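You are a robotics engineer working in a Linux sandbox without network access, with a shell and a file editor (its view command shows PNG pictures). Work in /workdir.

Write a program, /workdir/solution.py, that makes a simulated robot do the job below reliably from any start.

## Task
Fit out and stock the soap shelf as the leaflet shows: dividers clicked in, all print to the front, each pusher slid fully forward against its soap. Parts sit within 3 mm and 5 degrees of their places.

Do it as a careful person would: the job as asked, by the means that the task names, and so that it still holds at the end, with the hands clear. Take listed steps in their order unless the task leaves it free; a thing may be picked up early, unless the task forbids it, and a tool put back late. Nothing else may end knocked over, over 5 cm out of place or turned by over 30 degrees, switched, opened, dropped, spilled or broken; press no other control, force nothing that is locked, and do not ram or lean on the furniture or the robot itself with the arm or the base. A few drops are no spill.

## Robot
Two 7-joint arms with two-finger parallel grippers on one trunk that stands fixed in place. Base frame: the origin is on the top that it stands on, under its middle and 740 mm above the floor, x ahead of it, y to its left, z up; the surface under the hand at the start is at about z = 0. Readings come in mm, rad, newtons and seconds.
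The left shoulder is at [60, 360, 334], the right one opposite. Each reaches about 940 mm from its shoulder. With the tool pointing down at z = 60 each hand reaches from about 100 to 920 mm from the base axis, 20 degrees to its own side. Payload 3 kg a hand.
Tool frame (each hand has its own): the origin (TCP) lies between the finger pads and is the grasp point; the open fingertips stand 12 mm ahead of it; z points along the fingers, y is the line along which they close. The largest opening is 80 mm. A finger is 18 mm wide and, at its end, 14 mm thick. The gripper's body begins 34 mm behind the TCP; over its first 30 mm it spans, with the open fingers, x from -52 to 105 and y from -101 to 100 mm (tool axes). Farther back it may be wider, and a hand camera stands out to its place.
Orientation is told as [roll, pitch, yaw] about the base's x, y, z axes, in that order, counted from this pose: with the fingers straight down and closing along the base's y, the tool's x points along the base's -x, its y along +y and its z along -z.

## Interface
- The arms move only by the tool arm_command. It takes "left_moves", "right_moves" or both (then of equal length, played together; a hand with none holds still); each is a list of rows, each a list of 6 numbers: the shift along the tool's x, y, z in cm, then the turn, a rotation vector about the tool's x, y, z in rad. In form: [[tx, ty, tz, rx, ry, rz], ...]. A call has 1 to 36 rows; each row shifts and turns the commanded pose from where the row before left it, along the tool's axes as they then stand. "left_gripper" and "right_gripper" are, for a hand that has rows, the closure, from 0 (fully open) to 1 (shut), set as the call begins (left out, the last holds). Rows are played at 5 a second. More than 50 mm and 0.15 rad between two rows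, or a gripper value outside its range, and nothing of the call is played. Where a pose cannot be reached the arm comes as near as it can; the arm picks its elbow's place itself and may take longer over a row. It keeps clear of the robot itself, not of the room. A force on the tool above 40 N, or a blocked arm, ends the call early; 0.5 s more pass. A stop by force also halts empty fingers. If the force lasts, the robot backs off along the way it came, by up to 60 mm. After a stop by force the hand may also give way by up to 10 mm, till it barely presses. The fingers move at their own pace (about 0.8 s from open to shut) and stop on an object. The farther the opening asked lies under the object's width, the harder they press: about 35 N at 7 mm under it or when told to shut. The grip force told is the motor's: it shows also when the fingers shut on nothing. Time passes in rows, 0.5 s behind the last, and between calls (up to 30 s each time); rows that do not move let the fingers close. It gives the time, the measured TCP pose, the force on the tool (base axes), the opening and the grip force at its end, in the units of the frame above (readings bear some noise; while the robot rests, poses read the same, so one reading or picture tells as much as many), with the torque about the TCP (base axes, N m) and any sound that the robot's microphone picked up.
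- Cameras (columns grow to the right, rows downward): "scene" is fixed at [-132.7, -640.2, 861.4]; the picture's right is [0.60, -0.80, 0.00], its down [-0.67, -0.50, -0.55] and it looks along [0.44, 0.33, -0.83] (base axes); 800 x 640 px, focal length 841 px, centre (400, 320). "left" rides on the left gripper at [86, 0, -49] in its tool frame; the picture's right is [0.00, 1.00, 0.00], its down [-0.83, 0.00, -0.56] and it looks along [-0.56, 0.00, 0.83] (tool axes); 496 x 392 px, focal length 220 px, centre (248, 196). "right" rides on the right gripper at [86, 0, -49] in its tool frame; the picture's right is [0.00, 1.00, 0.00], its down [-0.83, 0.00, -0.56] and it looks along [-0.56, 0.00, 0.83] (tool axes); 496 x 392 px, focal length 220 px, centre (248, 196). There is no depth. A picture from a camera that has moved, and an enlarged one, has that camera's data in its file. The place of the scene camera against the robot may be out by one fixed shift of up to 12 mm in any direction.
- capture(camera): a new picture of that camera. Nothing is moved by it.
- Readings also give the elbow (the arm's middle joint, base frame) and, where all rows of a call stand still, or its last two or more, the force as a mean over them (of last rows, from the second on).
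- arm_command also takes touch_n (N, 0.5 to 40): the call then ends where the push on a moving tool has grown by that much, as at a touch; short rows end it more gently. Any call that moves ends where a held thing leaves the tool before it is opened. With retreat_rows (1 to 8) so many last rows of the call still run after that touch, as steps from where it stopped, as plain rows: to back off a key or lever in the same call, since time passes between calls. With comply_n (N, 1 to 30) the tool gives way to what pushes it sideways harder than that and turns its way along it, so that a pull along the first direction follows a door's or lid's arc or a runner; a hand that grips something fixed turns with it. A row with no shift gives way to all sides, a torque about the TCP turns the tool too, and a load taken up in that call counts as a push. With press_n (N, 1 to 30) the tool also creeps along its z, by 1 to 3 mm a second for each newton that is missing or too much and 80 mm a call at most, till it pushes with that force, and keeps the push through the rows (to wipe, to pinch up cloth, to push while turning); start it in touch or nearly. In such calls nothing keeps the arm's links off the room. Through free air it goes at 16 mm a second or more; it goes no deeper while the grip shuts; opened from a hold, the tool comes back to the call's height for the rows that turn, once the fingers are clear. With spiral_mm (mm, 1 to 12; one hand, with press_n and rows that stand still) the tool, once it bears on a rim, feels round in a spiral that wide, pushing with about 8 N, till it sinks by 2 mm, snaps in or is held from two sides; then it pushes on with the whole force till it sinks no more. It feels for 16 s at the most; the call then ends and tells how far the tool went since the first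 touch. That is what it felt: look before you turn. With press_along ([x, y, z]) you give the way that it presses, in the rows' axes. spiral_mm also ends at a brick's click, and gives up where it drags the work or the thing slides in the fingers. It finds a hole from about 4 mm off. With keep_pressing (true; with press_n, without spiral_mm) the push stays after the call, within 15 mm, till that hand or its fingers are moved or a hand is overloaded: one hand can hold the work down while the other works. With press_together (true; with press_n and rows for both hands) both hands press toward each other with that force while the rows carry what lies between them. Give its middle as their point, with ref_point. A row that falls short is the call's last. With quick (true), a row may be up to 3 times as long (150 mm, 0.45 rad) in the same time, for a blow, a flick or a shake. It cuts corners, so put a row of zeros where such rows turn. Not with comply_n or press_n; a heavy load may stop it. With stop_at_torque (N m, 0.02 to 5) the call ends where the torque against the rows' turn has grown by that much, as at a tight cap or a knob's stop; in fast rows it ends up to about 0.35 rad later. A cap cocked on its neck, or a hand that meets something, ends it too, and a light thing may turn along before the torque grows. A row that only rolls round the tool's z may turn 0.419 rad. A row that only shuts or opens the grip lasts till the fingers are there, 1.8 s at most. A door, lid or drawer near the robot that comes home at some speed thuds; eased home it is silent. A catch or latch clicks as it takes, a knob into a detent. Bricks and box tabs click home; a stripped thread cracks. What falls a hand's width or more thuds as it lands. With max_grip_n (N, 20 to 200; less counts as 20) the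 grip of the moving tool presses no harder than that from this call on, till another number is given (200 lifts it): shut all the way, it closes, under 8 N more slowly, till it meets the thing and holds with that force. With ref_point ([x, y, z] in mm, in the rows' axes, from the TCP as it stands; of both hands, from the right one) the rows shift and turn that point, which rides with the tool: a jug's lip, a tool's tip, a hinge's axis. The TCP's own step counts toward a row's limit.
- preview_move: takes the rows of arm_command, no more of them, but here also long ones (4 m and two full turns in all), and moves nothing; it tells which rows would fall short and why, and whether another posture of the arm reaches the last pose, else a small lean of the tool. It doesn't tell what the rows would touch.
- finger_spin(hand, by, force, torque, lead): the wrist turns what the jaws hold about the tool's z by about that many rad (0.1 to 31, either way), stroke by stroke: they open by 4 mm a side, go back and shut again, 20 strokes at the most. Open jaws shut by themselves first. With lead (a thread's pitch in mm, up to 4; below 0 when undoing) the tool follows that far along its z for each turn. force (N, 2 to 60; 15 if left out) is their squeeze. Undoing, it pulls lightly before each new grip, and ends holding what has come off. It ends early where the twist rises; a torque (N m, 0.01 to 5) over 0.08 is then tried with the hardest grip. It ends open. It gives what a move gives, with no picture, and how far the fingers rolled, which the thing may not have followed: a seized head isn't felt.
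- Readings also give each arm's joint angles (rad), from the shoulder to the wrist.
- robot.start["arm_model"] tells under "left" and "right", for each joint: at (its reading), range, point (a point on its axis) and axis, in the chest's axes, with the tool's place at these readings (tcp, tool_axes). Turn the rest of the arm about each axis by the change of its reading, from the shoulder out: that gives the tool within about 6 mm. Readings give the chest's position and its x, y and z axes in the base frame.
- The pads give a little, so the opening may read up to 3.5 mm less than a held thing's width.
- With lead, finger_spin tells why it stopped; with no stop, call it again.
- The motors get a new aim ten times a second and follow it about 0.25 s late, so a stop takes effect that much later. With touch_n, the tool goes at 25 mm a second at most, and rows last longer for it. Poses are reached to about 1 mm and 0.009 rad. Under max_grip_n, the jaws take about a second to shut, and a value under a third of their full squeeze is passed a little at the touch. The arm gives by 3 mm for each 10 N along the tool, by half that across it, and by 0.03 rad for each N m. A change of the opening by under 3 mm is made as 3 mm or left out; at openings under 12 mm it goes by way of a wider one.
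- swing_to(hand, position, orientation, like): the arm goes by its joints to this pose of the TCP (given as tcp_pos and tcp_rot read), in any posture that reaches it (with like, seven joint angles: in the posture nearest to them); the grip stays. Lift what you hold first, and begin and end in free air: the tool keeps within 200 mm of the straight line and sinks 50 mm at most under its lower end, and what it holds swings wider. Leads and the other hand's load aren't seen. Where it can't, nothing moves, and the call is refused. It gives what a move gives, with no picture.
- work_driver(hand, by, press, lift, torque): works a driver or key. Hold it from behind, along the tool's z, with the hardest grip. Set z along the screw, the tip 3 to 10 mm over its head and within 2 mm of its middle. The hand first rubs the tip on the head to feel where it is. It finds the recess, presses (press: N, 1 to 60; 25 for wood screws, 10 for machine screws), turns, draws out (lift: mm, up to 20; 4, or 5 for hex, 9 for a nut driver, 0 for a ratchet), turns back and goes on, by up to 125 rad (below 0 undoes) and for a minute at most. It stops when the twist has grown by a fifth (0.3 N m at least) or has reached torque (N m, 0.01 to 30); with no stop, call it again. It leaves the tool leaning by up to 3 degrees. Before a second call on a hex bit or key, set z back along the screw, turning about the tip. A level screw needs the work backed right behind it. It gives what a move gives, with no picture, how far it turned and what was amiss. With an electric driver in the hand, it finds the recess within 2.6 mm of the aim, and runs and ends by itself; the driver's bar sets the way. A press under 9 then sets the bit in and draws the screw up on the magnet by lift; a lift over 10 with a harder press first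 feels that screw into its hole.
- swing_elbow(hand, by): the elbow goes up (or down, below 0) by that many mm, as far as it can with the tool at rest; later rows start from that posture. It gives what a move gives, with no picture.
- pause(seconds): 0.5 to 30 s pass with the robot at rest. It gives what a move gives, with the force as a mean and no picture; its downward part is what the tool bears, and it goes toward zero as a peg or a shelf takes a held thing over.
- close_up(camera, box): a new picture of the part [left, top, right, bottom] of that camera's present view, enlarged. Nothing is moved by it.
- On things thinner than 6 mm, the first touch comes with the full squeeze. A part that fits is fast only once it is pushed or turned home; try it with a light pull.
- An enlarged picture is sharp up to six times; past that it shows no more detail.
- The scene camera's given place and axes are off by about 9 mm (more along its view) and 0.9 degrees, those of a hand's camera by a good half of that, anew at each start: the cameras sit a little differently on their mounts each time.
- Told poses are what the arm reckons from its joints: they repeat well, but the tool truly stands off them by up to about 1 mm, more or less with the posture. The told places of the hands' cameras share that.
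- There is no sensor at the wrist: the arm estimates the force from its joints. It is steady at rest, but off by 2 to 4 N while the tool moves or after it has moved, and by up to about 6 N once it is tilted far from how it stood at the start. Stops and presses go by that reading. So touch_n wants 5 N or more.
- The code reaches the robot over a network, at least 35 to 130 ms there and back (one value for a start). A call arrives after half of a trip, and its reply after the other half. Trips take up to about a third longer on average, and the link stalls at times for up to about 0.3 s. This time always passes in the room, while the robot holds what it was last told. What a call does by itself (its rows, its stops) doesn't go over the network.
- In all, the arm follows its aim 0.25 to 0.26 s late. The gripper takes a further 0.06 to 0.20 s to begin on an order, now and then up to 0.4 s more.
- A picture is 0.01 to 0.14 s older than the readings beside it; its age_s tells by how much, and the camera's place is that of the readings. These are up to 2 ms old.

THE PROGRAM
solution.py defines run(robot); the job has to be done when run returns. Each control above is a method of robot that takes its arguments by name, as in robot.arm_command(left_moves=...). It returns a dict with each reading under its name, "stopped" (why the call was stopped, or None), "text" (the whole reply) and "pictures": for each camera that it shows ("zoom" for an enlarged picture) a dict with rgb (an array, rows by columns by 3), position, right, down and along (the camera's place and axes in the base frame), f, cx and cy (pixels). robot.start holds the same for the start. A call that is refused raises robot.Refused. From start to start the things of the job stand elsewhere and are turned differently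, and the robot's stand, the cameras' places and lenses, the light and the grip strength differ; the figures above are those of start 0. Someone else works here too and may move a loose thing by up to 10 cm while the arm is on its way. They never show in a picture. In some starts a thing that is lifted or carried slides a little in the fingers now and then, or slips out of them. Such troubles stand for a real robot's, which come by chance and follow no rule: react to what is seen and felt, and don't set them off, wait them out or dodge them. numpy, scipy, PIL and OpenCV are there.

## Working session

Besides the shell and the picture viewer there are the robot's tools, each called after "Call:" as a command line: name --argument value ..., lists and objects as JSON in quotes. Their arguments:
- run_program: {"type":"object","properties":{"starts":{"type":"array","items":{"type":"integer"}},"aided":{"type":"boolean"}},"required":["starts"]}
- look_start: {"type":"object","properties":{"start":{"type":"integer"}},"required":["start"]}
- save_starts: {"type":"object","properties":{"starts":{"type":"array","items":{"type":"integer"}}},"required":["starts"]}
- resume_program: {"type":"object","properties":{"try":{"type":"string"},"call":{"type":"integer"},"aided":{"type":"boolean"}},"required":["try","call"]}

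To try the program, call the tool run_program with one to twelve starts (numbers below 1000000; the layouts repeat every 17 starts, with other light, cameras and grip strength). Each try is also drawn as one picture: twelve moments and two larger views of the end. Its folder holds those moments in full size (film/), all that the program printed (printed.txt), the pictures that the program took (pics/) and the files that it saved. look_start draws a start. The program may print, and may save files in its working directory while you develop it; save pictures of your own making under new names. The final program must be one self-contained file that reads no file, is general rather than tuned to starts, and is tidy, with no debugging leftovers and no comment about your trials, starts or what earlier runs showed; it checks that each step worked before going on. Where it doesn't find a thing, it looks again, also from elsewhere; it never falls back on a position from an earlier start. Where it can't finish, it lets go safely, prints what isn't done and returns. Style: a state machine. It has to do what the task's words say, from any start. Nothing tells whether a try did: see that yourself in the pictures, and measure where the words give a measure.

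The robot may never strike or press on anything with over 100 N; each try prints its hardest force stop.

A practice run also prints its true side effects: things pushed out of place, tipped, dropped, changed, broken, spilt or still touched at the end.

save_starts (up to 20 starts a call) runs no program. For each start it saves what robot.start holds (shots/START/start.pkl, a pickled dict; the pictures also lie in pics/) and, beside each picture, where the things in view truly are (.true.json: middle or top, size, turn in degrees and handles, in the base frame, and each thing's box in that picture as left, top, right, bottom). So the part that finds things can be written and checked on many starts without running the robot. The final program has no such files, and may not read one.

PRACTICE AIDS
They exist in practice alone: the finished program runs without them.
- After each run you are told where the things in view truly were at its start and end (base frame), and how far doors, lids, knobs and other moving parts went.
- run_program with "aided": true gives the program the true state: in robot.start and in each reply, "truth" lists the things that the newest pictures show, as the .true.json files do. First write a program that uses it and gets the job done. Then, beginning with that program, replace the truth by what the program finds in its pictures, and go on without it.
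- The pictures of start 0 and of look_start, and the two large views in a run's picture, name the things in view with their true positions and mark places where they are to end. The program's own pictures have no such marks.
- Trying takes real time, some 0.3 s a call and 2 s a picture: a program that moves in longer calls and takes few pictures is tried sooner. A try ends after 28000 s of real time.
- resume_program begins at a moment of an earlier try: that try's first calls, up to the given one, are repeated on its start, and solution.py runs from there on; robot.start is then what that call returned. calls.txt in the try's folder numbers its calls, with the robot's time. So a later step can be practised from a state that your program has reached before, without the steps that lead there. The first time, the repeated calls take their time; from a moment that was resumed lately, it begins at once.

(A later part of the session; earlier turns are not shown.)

```bash
cd /workdir; cat src/70_job.py
```

```text
# ----------------------------------------------------------------------------------- the job

WHOLE_TABLE = (0, 720, -720, 720, 3.0)
SEARCH = ((0, 0), (0, 1.6), (0, -1.6), (1.6, 0), (-1.6, 0), (0, 3.4), (0, -3.4), (3.4, 0), (-3.4, 0))
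MOST_TROUBLES = 30
UPRIGHT = {SIGN: 3.4, TICKET: 2.1}     # how far a top may stand from the middle of its slot


class Stuck(Exception):
    """The job cannot be finished."""


class Job(Crew):
    """The state machine. Each state is a method that returns the next state."""

    def __init__(self, robot):
        super().__init__(robot)
        self.refused, self.steps = robot.Refused, leaflet_steps()
        self.outlooks, self.views, self.calibrated = list(OUTLOOKS), [], []
        self.wanted, self.dislodged, self.barred = [], [], collections.defaultdict(set)
        self.part = self.place = self.leg = self.busy = None
        self.leaning, self.leans = {}, collections.defaultdict(list)
        self.troubles = self.setbacks = self.inspections = 0

    def run(self, state):
        while state:
            DEV.state(self, state)  # dev
            try:
                state = state()
            except (Trouble, self.refused) as why:
                DEV.log('TROUBLE', why)  # dev
                print(f'{why}; trying again')
                self.troubles, self.setbacks = self.troubles + 1, self.setbacks + 1
                state = (self.recover if self.troubles < MOST_TROUBLES else
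                         self.give_up if self.troubles < MOST_TROUBLES + 3 else self.report)
            except Stuck as why:
                DEV.log('STUCK', why)  # dev
                print(why)
                self.troubles, state = MOST_TROUBLES, self.give_up

    # ---- finding the things

    def survey(self):
        """Look over the table, each time from new points."""
        if not self.outlooks:
            raise Stuck('not all the things of the job are to be seen')
        if not self.views:
            for arm in self.arms:
                arm.glide(raised(arm.pose, 400 - arm.pose[2, 3]))
        self.views += self.look_over(self.outlooks.pop(0))
        if not all(thing.stands() or self.scene.find(thing, self.views, Ground(*WHOLE_TABLE))
                   for thing in (self.scene.shelf, self.scene.leaflet)):
            return self.survey
        self.unseen = [unseen(0, 740, -700, 700, 165)]
        return self.calibrate

    def calibrate(self):
        """Learn how each camera sits on its hand, from views of the shelf all round."""
        shelf = self.scene.shelf
        middle = apply(shelf.pose, (-15, 0, RAIL_Z))
        for arm in (arm for arm in self.arms if arm not in self.calibrated):
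            views = []
            for yaw, lean, distance in ((0, 0, 250), (1.5, 0, 250), (2.8, 0, 250), (0, 25, 380),
                                        (-1.5, 0, 250), (-2.8, 0, 250)):
                if self.visit(arm, [viewpoint(middle, distance + more, yaw * less, lean)
                                    for less in (1, 0.85) for more in (0, 50)]):
                    views.append(arm.look(shelf.corners(18)))
            self.park(arm)
            if not self.scene.calibrate(arm.camera, views):
                shelf.seat, self.views = None, []
                return self.survey
            self.calibrated.append(arm)
        return self.take_stock

    def take_stock(self):
        scene, ground = self.scene, Ground(*WHOLE_TABLE)
        scene.find(scene.leaflet, self.views, ground)
        if not all([thing.stands() or scene.find(thing, self.views, ground)
                    for thing in (scene.stand, scene.rack, scene.holder, *scene.boxes)]):
            return self.survey
        scene.name_tickets(self.views)
        DEV.scene(self)  # dev
        self.unseen, self.outlooks, self.views = [], None, []
        return self.next_step

    def search(self):
        """Find a part that has fallen or been moved, and see what else has changed there."""
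        scene, part = self.scene, self.scene.lost()[0]
        was_at = apply(part.last_seen[0], part.shape.middle)
        for point, reach in self.likely_spots(part):
            x, y = point[:2]
            self.unseen = [unseen(x - 150, x + 150, y - 150, y + 150, 150)]
            views = self.look_round(point * (1, 1, 0), 330)
            if scene.hunt(part, views, point, reach):
                middle, corners = part.middle(), part.corners(25)
                scene.review(views, point, reach, part)
                scene.lose(part, part.last_seen[-1])
                if scene.hunt(part, self.look_round(middle, 270, corners), middle, 40):
                    self.unseen = []
                    if np.linalg.norm(part.middle() - was_at) > 8:
                        self.barred[part].clear()
                    self.note_if_placed(part)
                    return self.next_step
        raise Stuck(f'the {part.name} is not to be found')

    def likely_spots(self, part):
        yield apply(part.last_seen[0], part.shape.middle), 230
        for outlooks in OUTLOOKS[:2]:
            hunt = Hunt(self.look_over(outlooks), part, self.scene.things())
            for seed in hunt.seeds(np.array([200.0, 0, 0]), 700, 3):
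                yield seed, 120

    def note_if_placed(self, part):
        """A part that has come to stand in an empty place of its own may stay there."""
        for place in itertools.chain(*self.steps):
            distance, angle = apart(self.scene.shelf.pose @ place.seat, part.pose)
            if (place.takes(part) and not place.filled() and part.shape is not DIVIDER
                    and len(part.flips) == 1 and distance < 4 and angle < 0.07 + MOST_LEAN.get(part.shape, 0)):
                place.fill(part, self.scene.shelf)

    # ---- choosing what to do

    def next_step(self):
        if self.scene.lost():
            return self.search
        for step in self.steps:
            self.wanted = [place for place in step if not place.filled()]
            if self.wanted:
                return self.push if self.wanted[0].shape is PUSHER else self.choose
        return self.inspect

    def planner(self, part, place):
        return Planner(self.arms, self.busy, self.obstacles(part), part,
                       self.scene.shelf.pose @ place.seat, place.rim, self.barred[part])

    def choose(self):
        """Settle on a part, its place, the arm and the grip. What has fallen comes first."""
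        free = [part for part in self.scene.parts if part.host is not self.scene.shelf]
        firsts = {place.flavour: place for place in reversed(self.wanted)}.values()
        fallen = [part for part in free if part.last_seen]
        for parts, places in ((fallen, self.wanted), (free, firsts), (free, self.wanted)):
            planners = [(self.planner(part, place), place)
                        for place, part in itertools.product(places, parts) if place.takes(part)]
            best = np.inf, None, None, None
            for way, good_enough in ((Planner.direct, 0), (Planner.relayed, HAND_OVER_COST + 5)):
                for planner, place in planners:
                    if best[0] > good_enough + 3.5:
                        best = min(best, (*way(planner), planner.part, place), key=lambda plan: plan[0])
            if best[1]:
                _, (self.leg, *_), self.part, self.place = best
                DEV.log('  plan', self.part.name, self.part.pose[:2, 3].round(), self.place.name, 'cost %.1f' % best[0], [(l.arm.side, l.grip.label, l.short, round(l.lift)) for l in best[1]])  # dev
                return self.approach
        fallen = [part for part in fallen if any(place.takes(part) for place in self.wanted)] or fallen
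        self.part = min(fallen, key=self.dislodged.count, default=None)
        if self.part and self.dislodged.count(self.part) < 5:
            return self.dislodge
        if any(self.barred.values()):
            self.barred.clear()
            raise Trouble(f'no grip has served for the {self.wanted[0].name}')
        raise Stuck(f'no grip serves for the {self.wanted[0].name}')

    def dislodge(self):
        """Draw a fallen part that cannot be gripped into the open, with a fingertip on top of it."""
        part = self.part
        self.dislodged.append(part)
        arm, ends = self.reach_in(drags(part, self.obstacles(part), np.random.default_rng(len(self.dislodged))))
        if arm:
            start, shift = ends
            DEV.log('   drag', part.name, part.middle(), shift[:3, 3], angles_of(start @ FINGERS_DOWN))  # dev
            arm.move(raised(start, 8), 15)
            self.scene.lose(part, shift @ part.pose)
            arm.glide(raised(start, -6), 2, touch_n=7)
            DEV.log('   touched', arm.pose[:3, 3] - start[:3, 3], arm.force)  # dev
            arm.glide(raised(arm.pose, -3))
            arm.glide(shift @ arm.pose, 5, touch_n=15)
            DEV.log('   dragged', arm.pose[:3, 3] - start[:3, 3], arm.force)  # dev
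            arm.move(above(arm.pose, 75), 10)
            self.back_off()
        return self.next_step

    # ---- taking a part

    def approach(self):
        """Go above the part and see whether it is still where it was."""
        scene, part, (_, arm, grip, opening, _, lift) = self.scene, self.part, self.leg
        self.busy, planned = arm, part.pose
        self.park(arm.other, planned)
        arm.jaws(opening)
        if not self.go(arm, path_from(planned @ grip.tool, lift)):
            self.barred[part].add(('take', arm, grip.kind))
            return self.choose
        if part.host:
            views = [arm.look(part.host.corners(10))]
            seen = scene.sight(part.host, views, (10, 10, 1, 0, 0, 0.06)) is not None
        else:
            seen = scene.sight_part(part, [arm.look(part.corners(16))], 10, 0.2)
        if not seen:
            raise Trouble(f'the {part.name} is not where it was')
        distance, angle = apart(planned, part.pose)
        return self.choose if distance > 12 or angle > 0.2 else self.grasp

    def grasp(self):
        scene, part, (_, arm, grip, opening, _, lift) = self.scene, self.part, self.leg
        self.barred[part].add(('take', arm, grip.kind))
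        arm.move(above(part.pose @ grip.tool, grip.overlap + 14))
        pose = scene.pose_of(part, [arm.look(part.corners(1))], 3, 0.04)
        if pose is None:
            raise Trouble(f'the {part.name} is not where it was')
        take = pose @ grip.tool
        arm.move(above(take, grip.overlap + 5))
        stopped = arm.glide(above(take, -3 * grip.pinch), 2 if grip.pinch else 5, touch_n=7)
        if stopped and (not grip.pinch or arm.pose[2, 3] > take[2, 3] + 3):
            raise Trouble(f'the fingers met something beside the {part.name}')
        if not self.close_on(arm, grip, pose):
            arm.jaws(opening)
            scene.lose(part)
            raise Trouble(f'the fingers did not close on the {part.name}')
        self.barred[part].clear()
        part.last_seen, start = [pose], arm.pose
        arm.move(above(start, 30), 8)
        arm.move(above(start, lift), 20)
        return self.hold

    def close_on(self, arm, grip, pose):
        """Shut the fingers on the part, and tell whether they have it."""
        arm.jaws(0, grip.force)
        DEV.log('   closed', arm.width, arm.force, step_of(inverse(grip.tool) @ inverse(pose) @ arm.pose))  # dev
        if abs(arm.width - grip.width) > 2.5:
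            return False
        self.part.seat, self.part.host = grip.squared(inverse(arm.pose) @ pose), arm
        arm.load, arm.grip, self.busy = self.part, grip, arm
        return True

    # ---- with the part in a hand

    def hold(self):
        """See how the part sits in the hand, and find the way on from there."""
        arm, part = self.busy, self.part
        self.scene.sight_load(part, [arm.look(part.corners(8))], first=True)
        if len(part.flips) > 1:
            return self.show
        distance, angle = apart(arm.grip.tool, inverse(part.seat))
        grip = arm.grip if distance < 3 and angle < 0.06 else arm.grip.at(part.seat)
        planner = self.planner(part, self.place)
        self.leg = planner.leg('give', arm, grip)
        if self.leg:
            return self.carry
        for passes in PASSES:
            legs = planner.onward(arm, grip, passes)[1]
            if legs:
                self.leg = legs[0]
                self.barred[part].add(('pass', grip.kind, self.leg.grip.kind))
                DEV.log('  onward', [(l.arm.side, l.grip.label, l.short, round(l.lift)) for l in legs])  # dev
                return self.hand_over
        self.set_down(arm)
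        raise Trouble(f'the {part.name} cannot be put in as it is held')

    def show(self):
        """Let the other camera see on which side the print is."""
        arm, part = self.busy, self.part
        doubts = len(part.flips)
        face = PRINTS[part.shape][0]
        if self.meet(arm, [face @ viewpoint(np.zeros(3), 170, yaw, 0) for yaw in np.arange(8) * np.pi / 4]):
            views = [arm.other.look(part.corners(10))]
            self.scene.sight_load(part, views, first=True)
            self.park(arm.other, arm.pose)
        if len(part.flips) == doubts:
            part.flips = part.flips[:1]
        return self.hold

    def hand_over(self):
        """Pass the part to the other hand, which takes it as it has to be put in."""
        giver, part, (_, taker, grip, *_) = self.busy, self.part, self.leg
        taker.jaws(grip.wide)
        if not self.meet(giver, [grip.tool]):
            return self.hold
        pose = part.pose
        for back, shift in ((60, 8), (grip.overlap + 8, 3)):
            pose = self.scene.pose_in_air(part, pose, [taker.look(part.corners(8))], shift)
            taker.move(behind(pose @ grip.tool, back), 15)
        if taker.glide(pose @ grip.tool, 5, touch_n=7):
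            raise Trouble(f'the {taker.side} hand met something beside the {part.name}')
        giver.load = None
        if not self.close_on(taker, grip, pose):
            giver.load = part
            taker.jaws(grip.wide)
            raise Trouble(f'the {taker.side} hand did not close on the {part.name}')
        giver.jaws(giver.grip.loose)
        giver.glide(behind(giver.pose, 90), 15)
        self.park(giver, taker.pose)
        return self.hold

    def set_down(self, arm):
        """Lower the load onto a free spot of the table, and let go of it."""
        part, ground = arm.load, Ground(180, 560, -480, 481, 40.0)
        spots = ground.xy[ground.clear_of(blocks_of(self.obstacles()), part.shape.high.max() / 2 + 70, 5)]
        for x, y in sorted(spots, key=lambda spot: np.linalg.norm(spot - arm.pose[:2, 3]))[:12]:
            tool = frame(x, y, 0, yaw_of(arm.pose @ FINGERS_DOWN)) @ FINGERS_DOWN
            tool = raised(tool, -min(part.shape.foot(tool @ part.seat), -12))
            self.park(arm.other, tool)
            if self.go(arm, path_from(tool, SAFE_Z)):
                arm.move(raised(tool, 15))
                break
        arm.glide(raised(arm.pose, -5 - part.shape.foot(part.pose)), 5, touch_n=7)
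        self.scene.lose(part)
        arm.load = None
        arm.jaws(arm.grip.wide)

    # ---- putting it into the shelf

    def carry(self):
        arm, part = self.busy, self.part
        goal = self.scene.shelf.pose @ self.place.seat
        self.park(arm.other, goal)
        if self.go(arm, path_from(goal @ inverse(part.seat), self.leg.lift)):
            return self.insert
        self.barred[part].add(('give', arm, self.leg.grip.kind))
        return self.hold

    def shelf_seen(self, views, spread):
        """The shelf's pose as these pictures have it; after a setback, else as the look round had it."""
        pose = self.scene.sight(self.scene.shelf, views, spread)
        if pose is None and not self.setbacks:
            raise Trouble('the shelf is not where it was')
        return self.scene.shelf.pose if pose is None else pose

    def insert(self):
        """Line the part up over its place and feel it in, trying a little to each side if need be."""
        arm, part, place, short = self.busy, self.part, self.place, self.leg.short
        depth = place.rim - place.seat[2, 3]
        goal = self.shelf_seen([arm.look(self.scene.shelf.corners(0))],
                               (8, 8, 2, 0.005, 0.005, 0.03)) @ place.seat
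        views = [arm.look(part.corners(8))]
        if arm.grip.width < 10 and (self.setbacks or part.shape is not DIVIDER):
            views += self.look_across(arm)
        self.scene.sight_load(part, views, first=len(views) > 1)
        arm.move(goal @ frame(z=depth + 10) @ inverse(part.seat), 15)
        views = [arm.look(), arm.look(part.corners(8))]
        goal = self.shelf_seen(views, (2, 2, 2, 0.005, 0.005, 0.01)) @ place.seat
        self.scene.sight_load(part, views[1:])

        def height():
            return (inverse(goal) @ part.pose)[2, 3]

        def sink(by, pace, **options):
            return arm.glide(raised(arm.pose, -by), pace, **options)

        enough, arm.snapped = max(short + 1, depth - 5), False
        for dx, dy in SEARCH:
            for over in (5, 3, 1.5):
                arm.glide(goal @ frame(dx, dy, depth + over) @ inverse(part.seat), 3, touch_n=10)
            sink(height() - (short or -6), 4 if part.shape is BOX else 2, touch_n=7)
            DEV.log('   touched', part.name, (dx, dy), (inverse(goal) @ part.pose)[:3, 3], depth)  # dev
            if height() > enough and part.shape is not BOX:
                sink(7, 1, touch_n=20 if part.shape is DIVIDER else 13, comply_n=1)
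                DEV.log('   complied', (inverse(goal) @ part.pose)[:3, 3])  # dev
            if -4 < height() < enough:
                break
            arm.glide(raised(arm.pose, max(8, depth + 5 - height())), 4)
            self.scene.sight_load(part, [arm.look(part.corners(8))])
        else:
            if self.setbacks:
                self.barred[part].add(('give', arm, self.leg.grip.kind))
            raise Trouble(f'the {part.name} did not go in')
        if part.shape is DIVIDER:
            for force in (27, 36):
                if not arm.snapped:
                    sink(height() + force / 2, 1.5, touch_n=force)
            if not arm.snapped and height() > 1.5:
                raise Trouble('the divider did not click in')
        elif height() > short + 1:
            sink(height() - (short or -3), 2, touch_n=10)
            if height() > short + 3.5:
                raise Trouble(f'the {part.name} did not go all the way in')
        DEV.log('   seated', (inverse(goal) @ part.pose)[:3, 3], DEV.text[:40])  # dev
        if part.shape is STOP:     # with its foot at the rear of the slot it cannot fall against the soap
            arm.glide(goal @ frame(1.2) @ inverse(goal) @ arm.pose)
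        return self.release

    def release(self):
        arm, part, scene = self.busy, self.part, self.scene
        arm.load, part.last_seen = None, []
        self.place.fill(part, scene.shelf)
        arm.jaws(self.leg.opening)
        start = arm.pose
        arm.move(above(start, 30), 10)
        arm.glide(above(start, self.leg.lift - 10))
        if part.shape is not DIVIDER and scene.gone(part, [arm.look(part.corners(5))]):
            scene.lose(part)
            raise Trouble(f'the {part.name} does not stand in its place')
        self.setbacks = 0
        return self.next_step

    # ---- with the shut fingers

    def reach_in(self, ways, opening=0):
        """Bring a hand to the top of the easiest of the first ways: each is a cost, a path out and an aim.

        Gives the arm and that aim, or nothing twice.
        """
        things, options = self.obstacles(), []
        for (cost, path, aim), arm in itertools.product(itertools.islice(ways, 40), self.arms):
            space = Space(arm, things, arm.balls(opening), arm.other.rest_for(path[0]))
            cost += space.postures(path)[1].min(initial=np.inf) + crowding(path[0])
            if np.isfinite(cost):
                options.append((cost + 0.4 * (arm is not self.busy), arm, path, aim))
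        for _, arm, path, aim in by_cost(options)[:6]:
            self.busy = arm
            self.park(arm.other, path[0])
            arm.jaws(opening)
            if self.go(arm, path):
                return arm, aim
        return None, None

    def push(self):
        """Slide a pusher forward with the shut fingers until its soap stands at the front."""
        scene, place = self.scene, self.wanted[0]
        pusher = next(pusher for pusher in scene.pushers if place.takes(pusher))
        ways = []
        for yaw in (0, np.pi):
            behind_it = frame(PUSHER.high[0] + 9, 0, 77 - RUNNER_Z, yaw) @ FINGERS_DOWN
            start, end = pusher.pose @ frame(5) @ behind_it, scene.shelf.pose @ place.seat @ behind_it
            path = [between(end, start, share) for share in (0, 0.33, 0.66)] + path_from(start, 65)
            ways.append((0, path, behind_it))
        arm, behind_it = self.reach_in(ways)
        if not arm:
            raise Trouble(f'there is no way to the {pusher.name}')
        shelf = self.shelf_seen([arm.look()], (8, 8, 2, 0.005, 0.005, 0.03))
        start = shelf @ pusher.seat @ frame(5) @ behind_it
        arm.move(raised(start, 20))
        if arm.glide(start, 5, touch_n=7):
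            raise Trouble(f'the fingers met something behind the {pusher.name}')
        end = shelf @ place.seat @ frame(-3) @ behind_it
        for _ in range(6):
            stopped = arm.glide(end, 4, touch_n=6)
            DEV.log('   pushed', (inverse(shelf @ place.seat @ behind_it) @ arm.pose)[:3, 3], arm.force)  # dev
            if not stopped or apart(arm.pose, end)[0] < 6:
                break
        reached = arm.pose
        arm.glide(shelf @ frame(4) @ inverse(shelf) @ arm.pose)
        arm.glide(raised(arm.pose, 70))
        for box in scene.contents(scene.shelf):
            if box.shape is BOX and box.flavour == place.flavour:
                box.seat[0, 3] = LANE_FRONT + (16 if box.seat[0, 3] < -30 else 48)
        place.fill(pusher, scene.shelf)
        shelf = self.shelf_seen([arm.look()], (8, 8, 2, 0.005, 0.005, 0.03))
        left = (inverse(shelf @ place.seat) @ reached @ inverse(behind_it))[0, 3]
        DEV.log('   pusher left', left)  # dev
        if left > 2:
            pusher.seat = frame(left) @ place.seat
            raise Trouble(f'the {pusher.name} is not fully forward')
        return self.next_step

    # ---- the end, and troubles

    def inspect(self):
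        """Look at the finished shelf from all sides."""
        middle, self.leaning = self.scene.shelf.middle(), {}
        self.scene.review(self.look_round(middle, 380, self.scene.shelf.corners(50)), middle, 150)
        if not self.scene.lost():
            return self.gauge
        self.inspections += 1
        return self.next_step if self.inspections < 5 else self.finish

    def gauge(self):
        """See from straight above how the sign and the tickets stand in their loose slots."""
        scene, shelf = self.scene, self.scene.shelf
        self.leaning = {}
        for shape, x, z in ((SIGN, SIGN_X, 130), (TICKET, TICKET_X, STRIP_Z)):
            plates = [part for part in scene.contents(shelf) if part.shape is shape]
            arm = self.hover(apply(shelf.pose, (x, 0, z)), yaw_of(shelf.pose))
            view = arm.look(np.concatenate([part.corners(15) for part in plates]))
            seen = scene.sight(shelf, [view], (4, 4, 2, 0.005, 0.005, 0.02))
            for part in plates:
                lean = scene.lean_of(part, shelf.pose if seen is None else seen, arm.look(part.corners(10)))
                if abs(lean) > UPRIGHT[shape]:
                    self.leaning[part] = lean
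        return self.straighten

    def hover(self, point, yaw):
        """Bring a camera straight over a point, and give its arm."""
        poses = [viewpoint(point, distance, yaw + quarter * np.pi / 2, 20 * (1 - quarter % 2))
                 for distance in (200, 260) for quarter in (1, -1, 0, 2)]
        for arm in sorted(self.arms, key=lambda arm: arm is not self.busy):
            self.park(arm.other, frame(*point))
            if self.visit(arm, poses):
                self.busy = arm
                return arm
        raise Trouble('there is no way to look down on the shelf')

    def straighten(self):
        """Set the plates that lean upright, the sign last. Each try learns from those before it."""
        parts = [part for part in self.leaning if len(self.leans[part]) < 8]
        for part in [part for part in parts if part.shape is not SIGN] or parts:
            sides, side = self.leans[part], np.sign(self.leaning[part])
            sides.append(side)
            if part.shape is SIGN:
                self.rock(part, 1.2 - 0.7 * sum(sides[1:]))
            else:
                outcomes = [after for before, after in zip(sides, sides[1:]) if before == side]
                self.tip_back(part, side, 0.6 * side * sum(outcomes))
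        return self.gauge if parts else self.finish

    def rock(self, sign, rest):
        """Tip the sign forward between open fingers, which sets its foot against the slot's rear wall,
        and then back until its top is so far behind the slot's middle."""
        tools = [frame(0, 0, SIGN.height, yaw) @ FINGERS_DOWN for yaw in (np.pi / 2, -np.pi / 2)]
        arm, tool = self.reach_in([(0, path_from(sign.pose @ tool, 75), tool) for tool in tools], 34)
        if arm:
            arm.move(raised(sign.pose @ tool, 20))
            if not arm.glide(sign.pose @ tool, 4, touch_n=7):
                slack = (arm.width - 3) / 2
                for top in (-9 - slack, slack - 3):
                    arm.glide(sign.pose @ frame(top) @ tool, 2, touch_n=7)
                arm.ease(sign.pose @ frame(slack + rest) @ tool)
                arm.glide(sign.pose @ tool, 3)
            arm.move(raised(arm.pose, 70), 10)

    def tip_back(self, ticket, side, past):
        """Push the top of a ticket with the side of the shut fingers, to so far past its slot's middle."""
        shelf, things, aside = self.scene.shelf.pose, self.obstacles(ticket), frame(8 * side)
        ways = by_cost((cost + crowding(shelf @ end), [shelf @ end, *path_from(shelf @ aside @ end, 75)], end)
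                       for cost, end in nudges(ticket.seat @ frame(-side * past), side))
        ways = (way for way in ways if min(hand_room(things, pose, 0, (0, 20, 45)) for pose in way[1][:2]) > 2)
        arm, end = self.reach_in(ways)
        if arm:
            start, end = shelf @ aside @ end, shelf @ end
            arm.move(raised(start, 12))
            if not arm.glide(start, 4, touch_n=7):
                arm.ease(end)
                DEV.log('   nudged', ticket.name, side, arm.pose[:3, 3], step_of(end)[3:])  # dev
                arm.glide(between(start, end, 0.3), 1)
            arm.move(raised(arm.pose, 70), 10)

    def get_clear(self):
        """Open the fingers from which a part has slipped, and back off."""
        for arm in (arm for arm in self.arms if arm.has_lost_load()):
            self.scene.lose(arm.load, *arm.load.last_seen)
            arm.load = None
            arm.jaws(arm.grip.loose)
        self.back_off()

    def recover(self):
        """Get clear, see how things stand where the trouble was, and go on from there."""
        self.get_clear()
        if self.outlooks is not None:
            return self.survey
        if not self.scene.lost():
            point = self.busy.pose[:3, 3] * (1, 1, 0)
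            self.scene.review(self.look_round(point, 330), point, 230)
        return self.hold if self.busy.load else self.next_step

    def give_up(self):
        """Let go safely of what is held."""
        self.get_clear()
        for arm in (arm for arm in self.arms if arm.load):
            self.set_down(arm)
            self.back_off()
        return self.finish

    def finish(self):
        for arm in self.arms:
            self.park(arm)
        return self.report

    def report(self):
        missing = [place.name for place in itertools.chain(*self.steps) if not place.filled()]
        missing += [f'{part.name} (it leans)' for part in self.leaning]
        print('Not done: ' + ', '.join(missing) if missing else 'The shelf is fitted out and stocked.')
```

```bash
cd /workdir; grep -a -n "TROUBLE\|STUCK\|gone\|lost" runs/048_start108/log.txt | cut -c1-200 | head -20; echo; tail -n 60 runs/048_start108/log.txt | cut -c1-170
```

```text
285:TROUBLE the front stop did not go all the way in
926:TROUBLE the shelf is not where it was
1054:STUCK the front stop is not to be found

   fit 185 review lemon soap sup 0.84 n 476 d [ 1.14 -0.79  0.83] [ -1.1 -10.2  -0.9]
   paint 0.67
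   fit 186 review ocean soap sup 0.84 n 597 d [-1.43 -0.4  -0.36] [-39.   13.3  38.5]
   paint 0.68
   fit 187 review sign sup 0.68 n 1776 d [ 1.63 -0.27  0.04] [ -9.5 -42.7  -1.3]
   paint 0.71
   fit 188 review front stop sup 0.74 n 357 d [ 0.36  0.5  -0.31] [-5.5 57.1 -6.6]
   paint 0.97
   fit 189 review front stop sup 0.62 n 409 d [ 0.36 -0.91 -0.23] [ 3.2 20.4  2.2]
   paint 0.98
   fit 190 review ocean ticket sup 0.88 n 458 d [-0.37  0.57 -0.04] [0.  0.3 2. ]
   paint 0.69
   fit 191 review rose ticket sup 0.90 n 452 d [-0.11 -0.67  0.33] [-2.7 24.2 10.2]
   paint 0.89
   fit 192 review lemon ticket sup 0.84 n 358 d [-0.09 -0.16  0.94] [ -5.7 104.4   1.5]
   paint 0.76
    swing r [ 265. -221.  245.] [ 1.49 -1.42 -1.09  2.9  -0.81  1.52 -1.53] dq 0.06  
    swing r [ 188. -147.  245.] [ 2.31 -1.49 -1.05  2.85 -1.02  1.9  -3.02] dq 0.06  
   hunt [(0.23, 0.32), (0.21, 0.35), (0.24, 0.29), (0.22, 0.27), (0.21, 0.33), (0.28, 0.38), (0.24, 0.38), (0.24, 0.39), (0.25, 0.26), (0.25, 0.27), (0.23, 0.26), (0.22, 
   fit 193 hunt sup 0.38 n 411 d [ 1.02 -2.8  -3.09] [ 94.9 -38.1 -50.1]
    swing l [430. 100. 480.] [-0.62  0.02  1.1   1.66  0.27  2.    0.54] dq 0.55  
    swing r [ 458. -242.  468.] [-0.44 -0.08  0.65  1.76  0.12  2.03  0.23] dq 0.05  
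    swing r [ 430. -100.  480.] [-0.68  0.02  1.17  1.66  0.27  2.    0.54] dq 0.45  
   hunt [(0.04, 0.5), (0.06, 0.45), (0.06, 0.44), (0.05, 0.42), (0.01, 0.32), (-0.01, 0.21), (0.05, 0.47), (0.04, 0.48), (0.05, 0.45), (0.06, 0.4), (-0.05, 0.27), (0.04, 
   fit 194 hunt sup 0.47 n 1127 d [ 1.83 -3.01 -0.38] [  36.7   27.4 -149.6]
    swing l [543. 464. 243.] [ 0.12 -0.09 -0.35  2.45  0.1   0.67 -0.57] dq 0.05  
    swing l [543. 420. 244.] [ 0.06 -0.11 -0.17  2.49 -0.12  0.63  0.25] dq 0.09  
   hunt [(-0.06, 0.33), (-0.1, 0.32), (-0.04, 0.32), (-0.04, 0.33), (-0.01, 0.43), (-0.01, 0.44), (-0.05, 0.3), (-0.03, 0.35), (-0.07, 0.34), (-0.07, 0.32), (-0.02, 0.52)
   fit 195 hunt sup 0.43 n 1137 d [ 0.14 -1.83  1.08] [-0.4 -4.4 54.4]
    swing l [563. 475. 248.] [ 0.27 -0.05 -0.48  2.39 -0.15  0.65  0.18] dq 0.10  
    swing l [562. 518. 246.] [-0.04  0.   -0.28  2.33  0.11  0.71 -0.65] dq 0.36  
    swing l [562. 557. 246.] [-0.35  0.05 -0.07  2.27  0.37  0.76 -1.48] dq 0.16  
   hunt [(-0.1, 0.35), (-0.12, 0.39), (-0.1, 0.34), (-0.09, 0.35), (-0.01, 0.42), (-0.01, 0.68), (-0.01, 0.7), (-0.01, 0.74), (-0.1, 0.37), (-0.11, 0.34), (-0.02, 0.37), 
   fit 196 hunt sup 0.72 n 459 d [ 0.16 -3.34  2.38] [94.1 25.3 73.5]
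    swing l [313. 652. 382.] [-1.4  -0.6   0.45  2.46  0.3   1.25 -0.3 ] dq 0.06  
    swing r [ 573. -261.  411.] [-0.23  0.02  0.68  1.91 -0.68  1.56 -1.93] dq 0.23  
    swing r [521. -47. 256.] [ 0.26  0.11  0.4   2.17 -0.42  0.87  0.84] dq 0.07  
    swing r [513. -94. 246.] [ 0.34  0.03  0.25  2.29 -0.37  0.81  1.64] dq 0.15  
    swing r [ 514. -137.  243.] [ 0.27 -0.04  0.22  2.39 -0.18  0.72  0.86] dq 0.12  
    swing r [ 513. -228.  246.] [ 0.41 -0.18 -0.15  2.59  0.22  0.51 -0.71] dq 0.06  
   hunt [(0.42, 0.33), (0.41, 0.34), (0.44, 0.5), (0.42, 0.32), (0.42, 0.4), (0.4, 0.36), (0.42, 0.27), (0.36, 0.3), (0.42, 0.31), (0.44, 0.48), (0.41, 0.39), (0.42, 0.27
   fit 197 hunt sup 0.50 n 510 d [3.26 0.9  0.52] [-95.7 -42.3  -1.7]
    swing r [ 595. -121.  407.] [ 0.15 -0.12  0.23  2.14  0.31  0.74 -1.45] dq 0.06  
    swing r [ 498. -113.  243.] [ 0.29 -0.05  0.25  2.39 -0.15  0.72  0.89] dq 0.05  
    swing r [511. -61. 233.] [ 0.2   0.14  0.47  2.17 -0.42  0.93  0.86] dq 0.07  
   hunt [(0.41, 0.23), (0.42, 0.37), (0.44, 0.27), (0.43, 0.24), (0.44, 0.38), (0.45, 0.36), (0.42, 0.35), (0.41, 0.27), (0.43, 0.1), (0.45, 0.3), (0.45, 0.31), (0.45, 0.
   fit 198 hunt sup 0.38 n 761 d [ 1.94 -3.27 -3.52] [-66.2  23.4 -67.9]
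    swing r [506.  89. 421.] [-0.25  0.14  1.1   1.83 -0.23  0.99 -1.45] dq 0.07  
    swing r [493.  63. 393.] [-0.39  0.03  1.2   1.96 -0.17  0.94 -0.72] dq 0.06  
    swing r [484.  31. 352.] [-0.54 -0.07  1.3   2.09 -0.1   0.89  0.  ] dq 0.06  
   hunt [(0.41, 0.38), (0.42, 0.42), (0.42, 0.45), (0.43, 0.44), (0.41, 0.31), (0.38, 0.29), (0.18, 0.08), (0.1, 0.1), (0.41, 0.37), (0.43, 0.5), (0.39, 0.43), (0.19, 0.1
   fit 199 hunt sup 0.50 n 680 d [-2.11 -4.89 -0.54] [ -9.5 -63.4  65.2]
STUCK the front stop is not to be found
PRINT the front stop is not to be found
== give_up  call 1227 t=1936 real=1447
== finish  call 1227 t=1936 real=1447
    swing r [ 314. -651.  382.] [-1.4  -0.6   0.45  2.46  0.3   1.25 -0.3 ] dq 0.06  
== report  call 1229 t=1943 real=1449
PRINT Not done: front stop
VERDICT ['front stop ?', 'front stop ?', 'rose ticket ?', 'lemon ticket [ 1.7 -0.4  0.5] tilt 4 yaw 1', 'sign [-3.4  1.  -0.5] tilt 3 yaw 1']
```

```bash
cd /workdir; cat src/60_scene.py
```

```text
# ------------------------------------------------------------------------ what stands where

FACING_ROBOT = np.radians(np.arange(-60, 61, 2))
ANY_WAY = np.radians(np.arange(-90, 90, 10))
STORED_LOOKS = {DIVIDER: ('ridge', (56,)), STOP: ('dark', (22, 34, 46)),
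                TICKET: ('flavour', (22, 33)), SIGN: ('red', (112, 130, 150))}
MOST_LEAN = {TICKET: 0.15, STOP: 0.09, SIGN: 0.07}      # what the play of a slot allows


class Scene:
    """All that is known of the things on the table, and how they are found in pictures."""

    def __init__(self):
        self.shelf = Thing('shelf', SHELF, None)
        self.leaflet = Thing('leaflet', LEAFLET, None)
        self.rack = Thing('rack', RACK, None)
        self.holder = Thing('holder', HOLDER, None)
        self.stand = Thing('stand', STAND, None)
        self.pushers = [Thing(f'{f} pusher', PUSHER, frame(PUSHER_HOME, y, RUNNER_Z), self.shelf, f)
                        for f, y in LANE_Y.items()]
        self.boxes = [Thing(f'{f} soap', BOX, None, None, f) for f in FLAVOURS * 2]
        self.parts = self.boxes + [Thing('sign', SIGN, frame(z=STORED_Z), self.stand)]
        self.parts += [Thing('divider', DIVIDER, frame(0, y, STORED_Z), self.rack)
                       for y in (-54, -18, 18, 54)]
        self.parts += [Thing('front stop', STOP, frame(x, 0, STORED_Z), self.holder)
                       for x in (20, 60, 100)]
        self.parts += [Thing('ticket', TICKET, frame(x, 0, STORED_Z), self.holder)
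                       for x in (-100, -60, -20)]
        self.fixtures = [Thing('post', POST, frame()), Thing('boom', BOOM, frame(z=105, pitch=-0.227)),
                         Thing('wall', Shape([(0, 50, -900, 900, 0, 900)], spacing=500), frame(WALL_X))]
        self.fixtures += [Thing('arm base', ARM_BASE, frame(60, y)) for y in (360, -360)]

    def things(self, *without):
        """The things whose place is known and that no hand holds."""
        every = [self.shelf, self.leaflet, self.rack, self.holder, self.stand]
        every += self.fixtures + self.pushers + self.parts
        return [t for t in every if t not in without and t.host not in without and t.stands()]

    def contents(self, host):
        return [part for part in self.parts if part.host is host]

    def near(self, pose, *without):
        """Blocks of the things that may hide something at this pose."""
        held = [part for part in self.parts if part.held() and part not in without]
        return blocks_of(t for t in self.things(*without) + held
                         if np.linalg.norm(t.pose[:2, 3] - pose[:2, 3]) < 350)

    def vacant(self, ground, *without):
        """The cells of the ground that other things do not take up."""
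        taken = [(t.pose, t.shape.bounds + (0, 0, 0, 0, -50, 50)) for t in self.things(*without)
                 if t.host is None and t.name not in ('post', 'boom', 'leaflet')]
        if self.leaflet.stands():
            taken.append((self.leaflet.pose @ inverse(LEAFLET_SEAT), (0, 400, -210, 210, 0, 50)))
        return ground.clear_of(taken, 8)

    def best_fit(self, views, thing, shape, spots, spread, least_score, least_support=0.5):
        """Of the spots where a thing's paint is seen, the pose at which its edges fit best too."""
        fits = [(score, Fit(views, shape, pose, spread, self.near(pose, thing))) for score, pose in spots]
        DEV.log('   candidates', [(round(float(s), 2), round(float(f.support), 2), f.pose[:2, 3].round()) for s, f in fits])  # dev
        fits = [(score + fit.support, fit) for score, fit in fits
                if score > least_score and fit.support > least_support]
        return max(fits, key=lambda entry: entry[0])[1].pose if fits else None

    def find_shelf(self, views, ground):
        strip = ground.column(views, 'green', [STRIP_Z]), [(-124.5, -108.5, -112, 112)]
        score, pose = ground.spots([strip], 12, FACING_ROBOT, 1, 60)[0]
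        fits = [Fit([view], SHELF, pose, (20, 25, 9, 0.02, 0.02, 0.06),
                    blocks_of(self.pushers + self.contents(self.shelf)) if self.shelf.stands() else [])
                for view in views]
        fit = max(fits, key=lambda fit: fit.support * min(fit.visible, 400))
        DEV.log('   shelf', round(score, 2), round(fit.support, 2), fit.visible)  # dev
        if score > 0.2 and fit.support > 0.7 and fit.visible > 120:
            return on_table(fit.pose)
        return None

    def find_leaflet(self, views, ground):
        behind = (ground.xy[..., 0] > self.shelf.pose[0, 3] + 100) & (ground.xy[..., 0] < WALL_X - 110)
        foot = ground.column(views, 'whole white', [8]), [(0, 20, -210, 210)]
        spots = ground.spots([foot], 24, FACING_ROBOT[15:-15], 3, 60, behind)
        return self.best_fit(views, self.leaflet, LEAFLET, [(s, pose @ LEAFLET_SEAT) for s, pose in spots],
                             (10, 35, 4, 0, 0.02, 0.04), 0.3, 0.25)

    def find_holder(self, holder, views, ground):
        """The rack, the holder or the stand, by the parts that are still in it."""
        contents, footprints = self.contents(holder), []
        for shape, (cue, heights) in STORED_LOOKS.items():
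            top = np.add(max(shape.blocks, key=lambda block: block[5])[:4], (-1, 1, -1, 1))
            tops = [top + part.seat[:2, 3].repeat(2) for part in contents if part.shape is shape]
            if tops:
                footprints.append((ground.column(views, cue, heights), tops))
        spots = ground.spots(footprints, 14, FACING_ROBOT, 3, 15, self.vacant(ground, holder))
        along = {RACK: (20, 6), HOLDER: (6, 10), STAND: (6, 25)}[holder.shape]
        return self.best_fit(views, holder, Group(contents), spots, (*along, 0, 0, 0, 0.06), 0.15)

    def find_box(self, box, views, ground):
        column = ground.column(views, 'whole ' + box.flavour, (10, 44, 80))
        spots = ground.spots([(column, [BOX.bounds[:4]])], 10, ANY_WAY, 2, 25,
                             self.vacant(ground, box))
        return self.best_fit(views, box, BOX, spots, (7, 7, 0, 0, 0, 0.3), 0.3)

    def find(self, thing, views, ground):
        """Look for a thing that stands on the table, and note its pose if it is there."""
        if thing.shape is BOX:
            pose = self.find_box(thing, views, ground)
        elif thing in (self.rack, self.holder, self.stand):
            pose = self.find_holder(thing, views, ground)
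        else:
            pose = (self.find_shelf if thing is self.shelf else self.find_leaflet)(views, ground)
        DEV.found(thing, pose)  # dev
        if pose is not None:
            thing.put(pose, None)
            if thing.shape is BOX:
                thing.flips = BOX.flips(Z)
                self.orient(thing, views)
        return pose is not None

    def orient(self, part, views):
        """Of the poses that look alike in outline, keep those that the print allows."""
        if len(part.flips) > 1:
            blocks = self.near(part.pose, part)
            scores = np.array([read_print(views, part, part.pose @ flip, blocks)
                               for flip in part.flips])
            order = np.argsort(-np.nan_to_num(scores, nan=0.3), kind='stable')
            if scores[order[0]] > 0.45 and not scores[order[1]] > scores[order[0]] - 0.18:
                order = order[:1]
            elif np.isnan(scores).any():
                order = [k for k in order if not scores[k] < 0.3]
            DEV.log('   orient', part.name, scores, order)  # dev
            first = part.flips[order[0]]
            part.seat = part.seat @ first
            part.flips = [inverse(first) @ part.flips[k] for k in order]

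    def lose(self, part, *also_at):
        part.last_seen = [part.pose, *also_at]
        part.seat = part.host = None

    def lost(self):
        return [part for part in self.parts if part.seat is None]

    def hunt(self, part, views, around, reach):
        """Look for a part in any attitude, and note its pose if it is there."""
        pose = Hunt(views, part, self.things(part)).run(around, reach, part.last_seen)
        if pose is None:
            return False
        pose = part.shape.levelled(pose)
        part.put(pose, None)
        flips = part.shape.flips(*((Z,) if part.shape in (DIVIDER, SIGN) else (X, Y, Z)))
        flips.sort(key=lambda flip: -np.trace((pose @ flip)[:3, :3].T @ part.last_seen[-1][:3, :3]))
        part.seat = pose @ flips[0]
        part.flips = [inverse(flips[0]) @ flip for flip in flips[:4 if part.shape in PRINTS else 1]]
        self.orient(part, views)
        DEV.found(part, part.pose)  # dev
        return True

    def sight(self, host, views, spread):
        """Correct the pose of the shelf or of a holder, and give it as seen; None if it isn't there.

        A shelf whose own edges are hidden is known by its dividers, or else taken to be unmoved.
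        """
        contents, blocks = self.contents(host), self.near(host.pose, host)
        if host is self.shelf:
            blocks += blocks_of(self.pushers + contents)
            dividers = [part for part in contents if part.shape is DIVIDER]
            fit = steady_fit(views, SHELF, host.pose, spread, blocks)
            if fit.visible < 150 and dividers:
                fit = steady_fit(views, Group(dividers), host.pose, spread, blocks + blocks_of([host]))
            if fit.visible < 100:
                DEV.log('   shelf hidden')  # dev
                return host.pose
        elif host is self.stand:
            fit = Fit(views, STAND, host.pose, spread, blocks + blocks_of(contents))
        else:
            fit = Fit(views, Group(contents), host.pose, spread, blocks + blocks_of([host]))
        DEV.fit(host.name, fit)  # dev
        if fit.support < 0.6:
            return None
        host.seat = on_table(fit.pose)
        return fit.pose

    def pose_of(self, part, views, shift, turn_by):
        """The pose near the known one at which a resting part is seen; None if it isn't there."""
        vertical = abs(part.pose[2, :3])
        spread = np.r_[shift + (1.5 - shift) * vertical, 0.03 + (turn_by - 0.03) * vertical]
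        fit = Fit(views, part.shape, part.pose, spread, self.near(part.pose, part), part.shape.middle)
        DEV.fit('resting ' + part.name, fit)  # dev
        return part.shape.levelled(fit.pose) if fit.support > 0.5 else None

    def sight_part(self, part, views, shift, turn_by):
        """Correct the pose of a part that rests by itself, and tell whether it is there."""
        pose = self.pose_of(part, views, shift, turn_by)
        if pose is not None:
            part.put(pose, None)
            self.orient(part, views)
        return pose is not None

    def pose_in_air(self, part, guess, views, shift):
        """The pose of a held part as the other hand's camera sees it."""
        fit = Fit(views, part.shape, guess, np.repeat((shift, shift / 50), 3),
                  self.near(guess, part), part.shape.middle)
        DEV.fit('offered ' + part.name, fit)  # dev
        if fit.support < 0.5:
            raise Trouble(f'the {part.name} is not seen in the hand')
        return fit.pose

    def sight_load(self, part, views, first=False):
        """Correct the seat of a part in the hand, between whose fingers it may have slid.

        Seen edge-on, a divider tells less and a plain plate nothing; nor does a much hidden part.
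        """
        closing, flat_side = abs(part.seat[1, :3]), part.pose[:3, np.argmin(part.shape.high)]
        plain = part.shape is BOX or any(abs(unit(view.pose[:3, 3] - part.middle()) @ flat_side) > 0.3
                                         for view in views)
        others, points = self.near(part.pose, part), apply(part.pose, part.shape.points)
        in_sight, in_view = (sum(view.sees(points, blocks)[1].sum() for view in views)
                             for blocks in (others, []))
        if in_sight < 0.7 * in_view or not (plain or part.shape is DIVIDER):
            return
        still, slid = (Fit(views, part.shape, part.pose,
                           np.r_[0.7 + shift * (1 - closing), 0.015 + tilt * closing],
                           others, inverse(part.seat)[:3, 3])
                       for shift, tilt in ((1.5, 0), (12, 0.3)))
        DEV.held(part)  # dev
        DEV.fit('held ' + part.name, still)  # dev
        if slid.support > still.support + 0.05 or still.support < 0.6: DEV.fit('wide ' + part.name, slid)  # dev
        if slid.support > max(0.75, still.support + (0.1 if plain else 0.2)):
            DEV.log('   SLID')  # dev
            part.put(slid.pose, part.host)
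        elif first and plain and still.support > 0.7:
            part.put(still.pose, part.host)
        self.orient(part, views)

    def calibrate(self, camera, views):
        """Settle a camera's seat and the shelf's pose on views of it; tell whether they were enough."""
        spread = np.array([28, 28, 28, 0.03, 0.03, 0.04])
        for share, least in ((1, 0.6), (0.3, 0.7), (0.1, 0.8), (0.1, 0.8)):
            fits = [Fit([view], SHELF, self.shelf.pose, spread * share, blocks_of(self.pushers))
                    for view in views]
            DEV.log('  supports', [round(float(f.support), 2) for f in fits])  # dev
            marks = [mark for fit in fits if fit.support > least for mark in fit.marks]
            if len(marks) < 3:
                return False
            self.shelf.seat = calibrate(camera, self.shelf.pose, marks)
        DEV.log('calibrated', step_of(inverse(camera.drawn) @ camera.mount) * (1, 1, 1, 1e3, 1e3, 1e3), step_of(self.shelf.pose))  # dev
        return True

    def gone(self, part, views):
        """Whether the pictures show the place where a part should be, but not its edges and paint."""
        others, lean = self.near(part.pose, part), MOST_LEAN.get(part.shape)
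        spread = (1.5, 2, 1.5, 0.03, lean, 0.03) if lean and part.host else (4, 4, 2, 0.06, 0.06, 0.08)
        fit = Fit(views, part.shape, part.pose, spread, others, (0, 0, 10))
        if fit.visible < 0.3 * len(part.shape.points):
            return False
        paint = np.concatenate([likeness(view, part)[view.render(part.shape.placed(fit.pose))[0]
                                                     < view.render(others + view.hands)[0]] for view in views])
        DEV.fit('review ' + part.name, fit, len(views) == 1 or fit.support < 0.5)  # dev
        DEV.log('   paint %.2f' % paint.mean())  # dev
        return fit.support + paint.sum() / (2 * len(paint) + 1) < 0.7

    def lean_of(self, part, shelf, view):
        """How far the top of a plate stands behind the middle of its slot, by its paint from above."""
        seated = shelf @ part.seat
        others = self.near(seated, part)
        votes, depth = 2 * view.cue(paints_of(part)[0]) - 1, view.render(others + view.hands)[0]
        poses = [seated @ frame(z=10, pitch=lean) @ frame(z=-10)
                 for lean in np.linspace(-1.5, 1.5, 61) * MOST_LEAN[part.shape]]
        pose = max(poses, key=lambda pose: votes[view.render(part.shape.placed(pose))[0] < depth].sum())
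        lean = apply(inverse(seated) @ pose, part.shape.height * Z)[0]
        DEV.fit('lean ' + part.name, Fit([view], part.shape, seated, (0.5, 1.5, 0.7, 0.005, 0.2, 0.01), others, (0, 0, 10)))  # dev
        DEV.log('   LEAN', part.name, '%.1f mm' % lean, 'true', (DEV.true_of(part) or {}).get('tilt'))  # dev
        return lean

    def review(self, views, around, reach, just_found=None):
        """Bring the things near a point up to date. Parts that have left their pose become lost."""
        def within(thing):
            return np.linalg.norm(thing.pose[:2, 3] - around[:2]) < reach

        for host in filter(within, (self.shelf, self.rack, self.holder, self.stand)):
            if host is self.shelf or self.contents(host):
                if self.sight(host, views, (10, 10, 1, 0, 0, 0.08)) is None:
                    x, y = host.pose[:2, 3]
                    self.find(host, views, Ground(x - 300, x + 300, y - 300, y + 300, 3.0))
        loose = [part for part in self.parts if part.stands() and part is not just_found
                 and (part.shape, part.host) != (DIVIDER, self.shelf)]
        for part in [part for part in loose if within(part) and self.gone(part, views)]:
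            self.lose(part)

    def name_tickets(self, views):
        """Give each ticket in the holder the flavour whose colour it shows."""
        tickets = [part for part in self.contents(self.holder) if part.shape is TICKET]
        face = np.mgrid[-1.6:2:3.2, -24:25:4, 16:33:4].reshape(3, -1).T
        share = np.zeros((len(tickets), len(FLAVOURS)))
        for (k, ticket), view in itertools.product(enumerate(tickets), views):
            pixels, seen = view.sees(apply(ticket.pose, face), self.near(ticket.pose))
            if seen.any():
                share[k] += [sample(view.cue(flavour), pixels)[seen].sum() for flavour in FLAVOURS]
        best = max(itertools.permutations(range(3)), key=lambda order: share[range(3), order].sum())
        DEV.log('   tickets', share.round(), best)  # dev
        for ticket, k in zip(tickets, best):
            ticket.flavour, ticket.name = FLAVOURS[k], FLAVOURS[k] + ' ticket'
```

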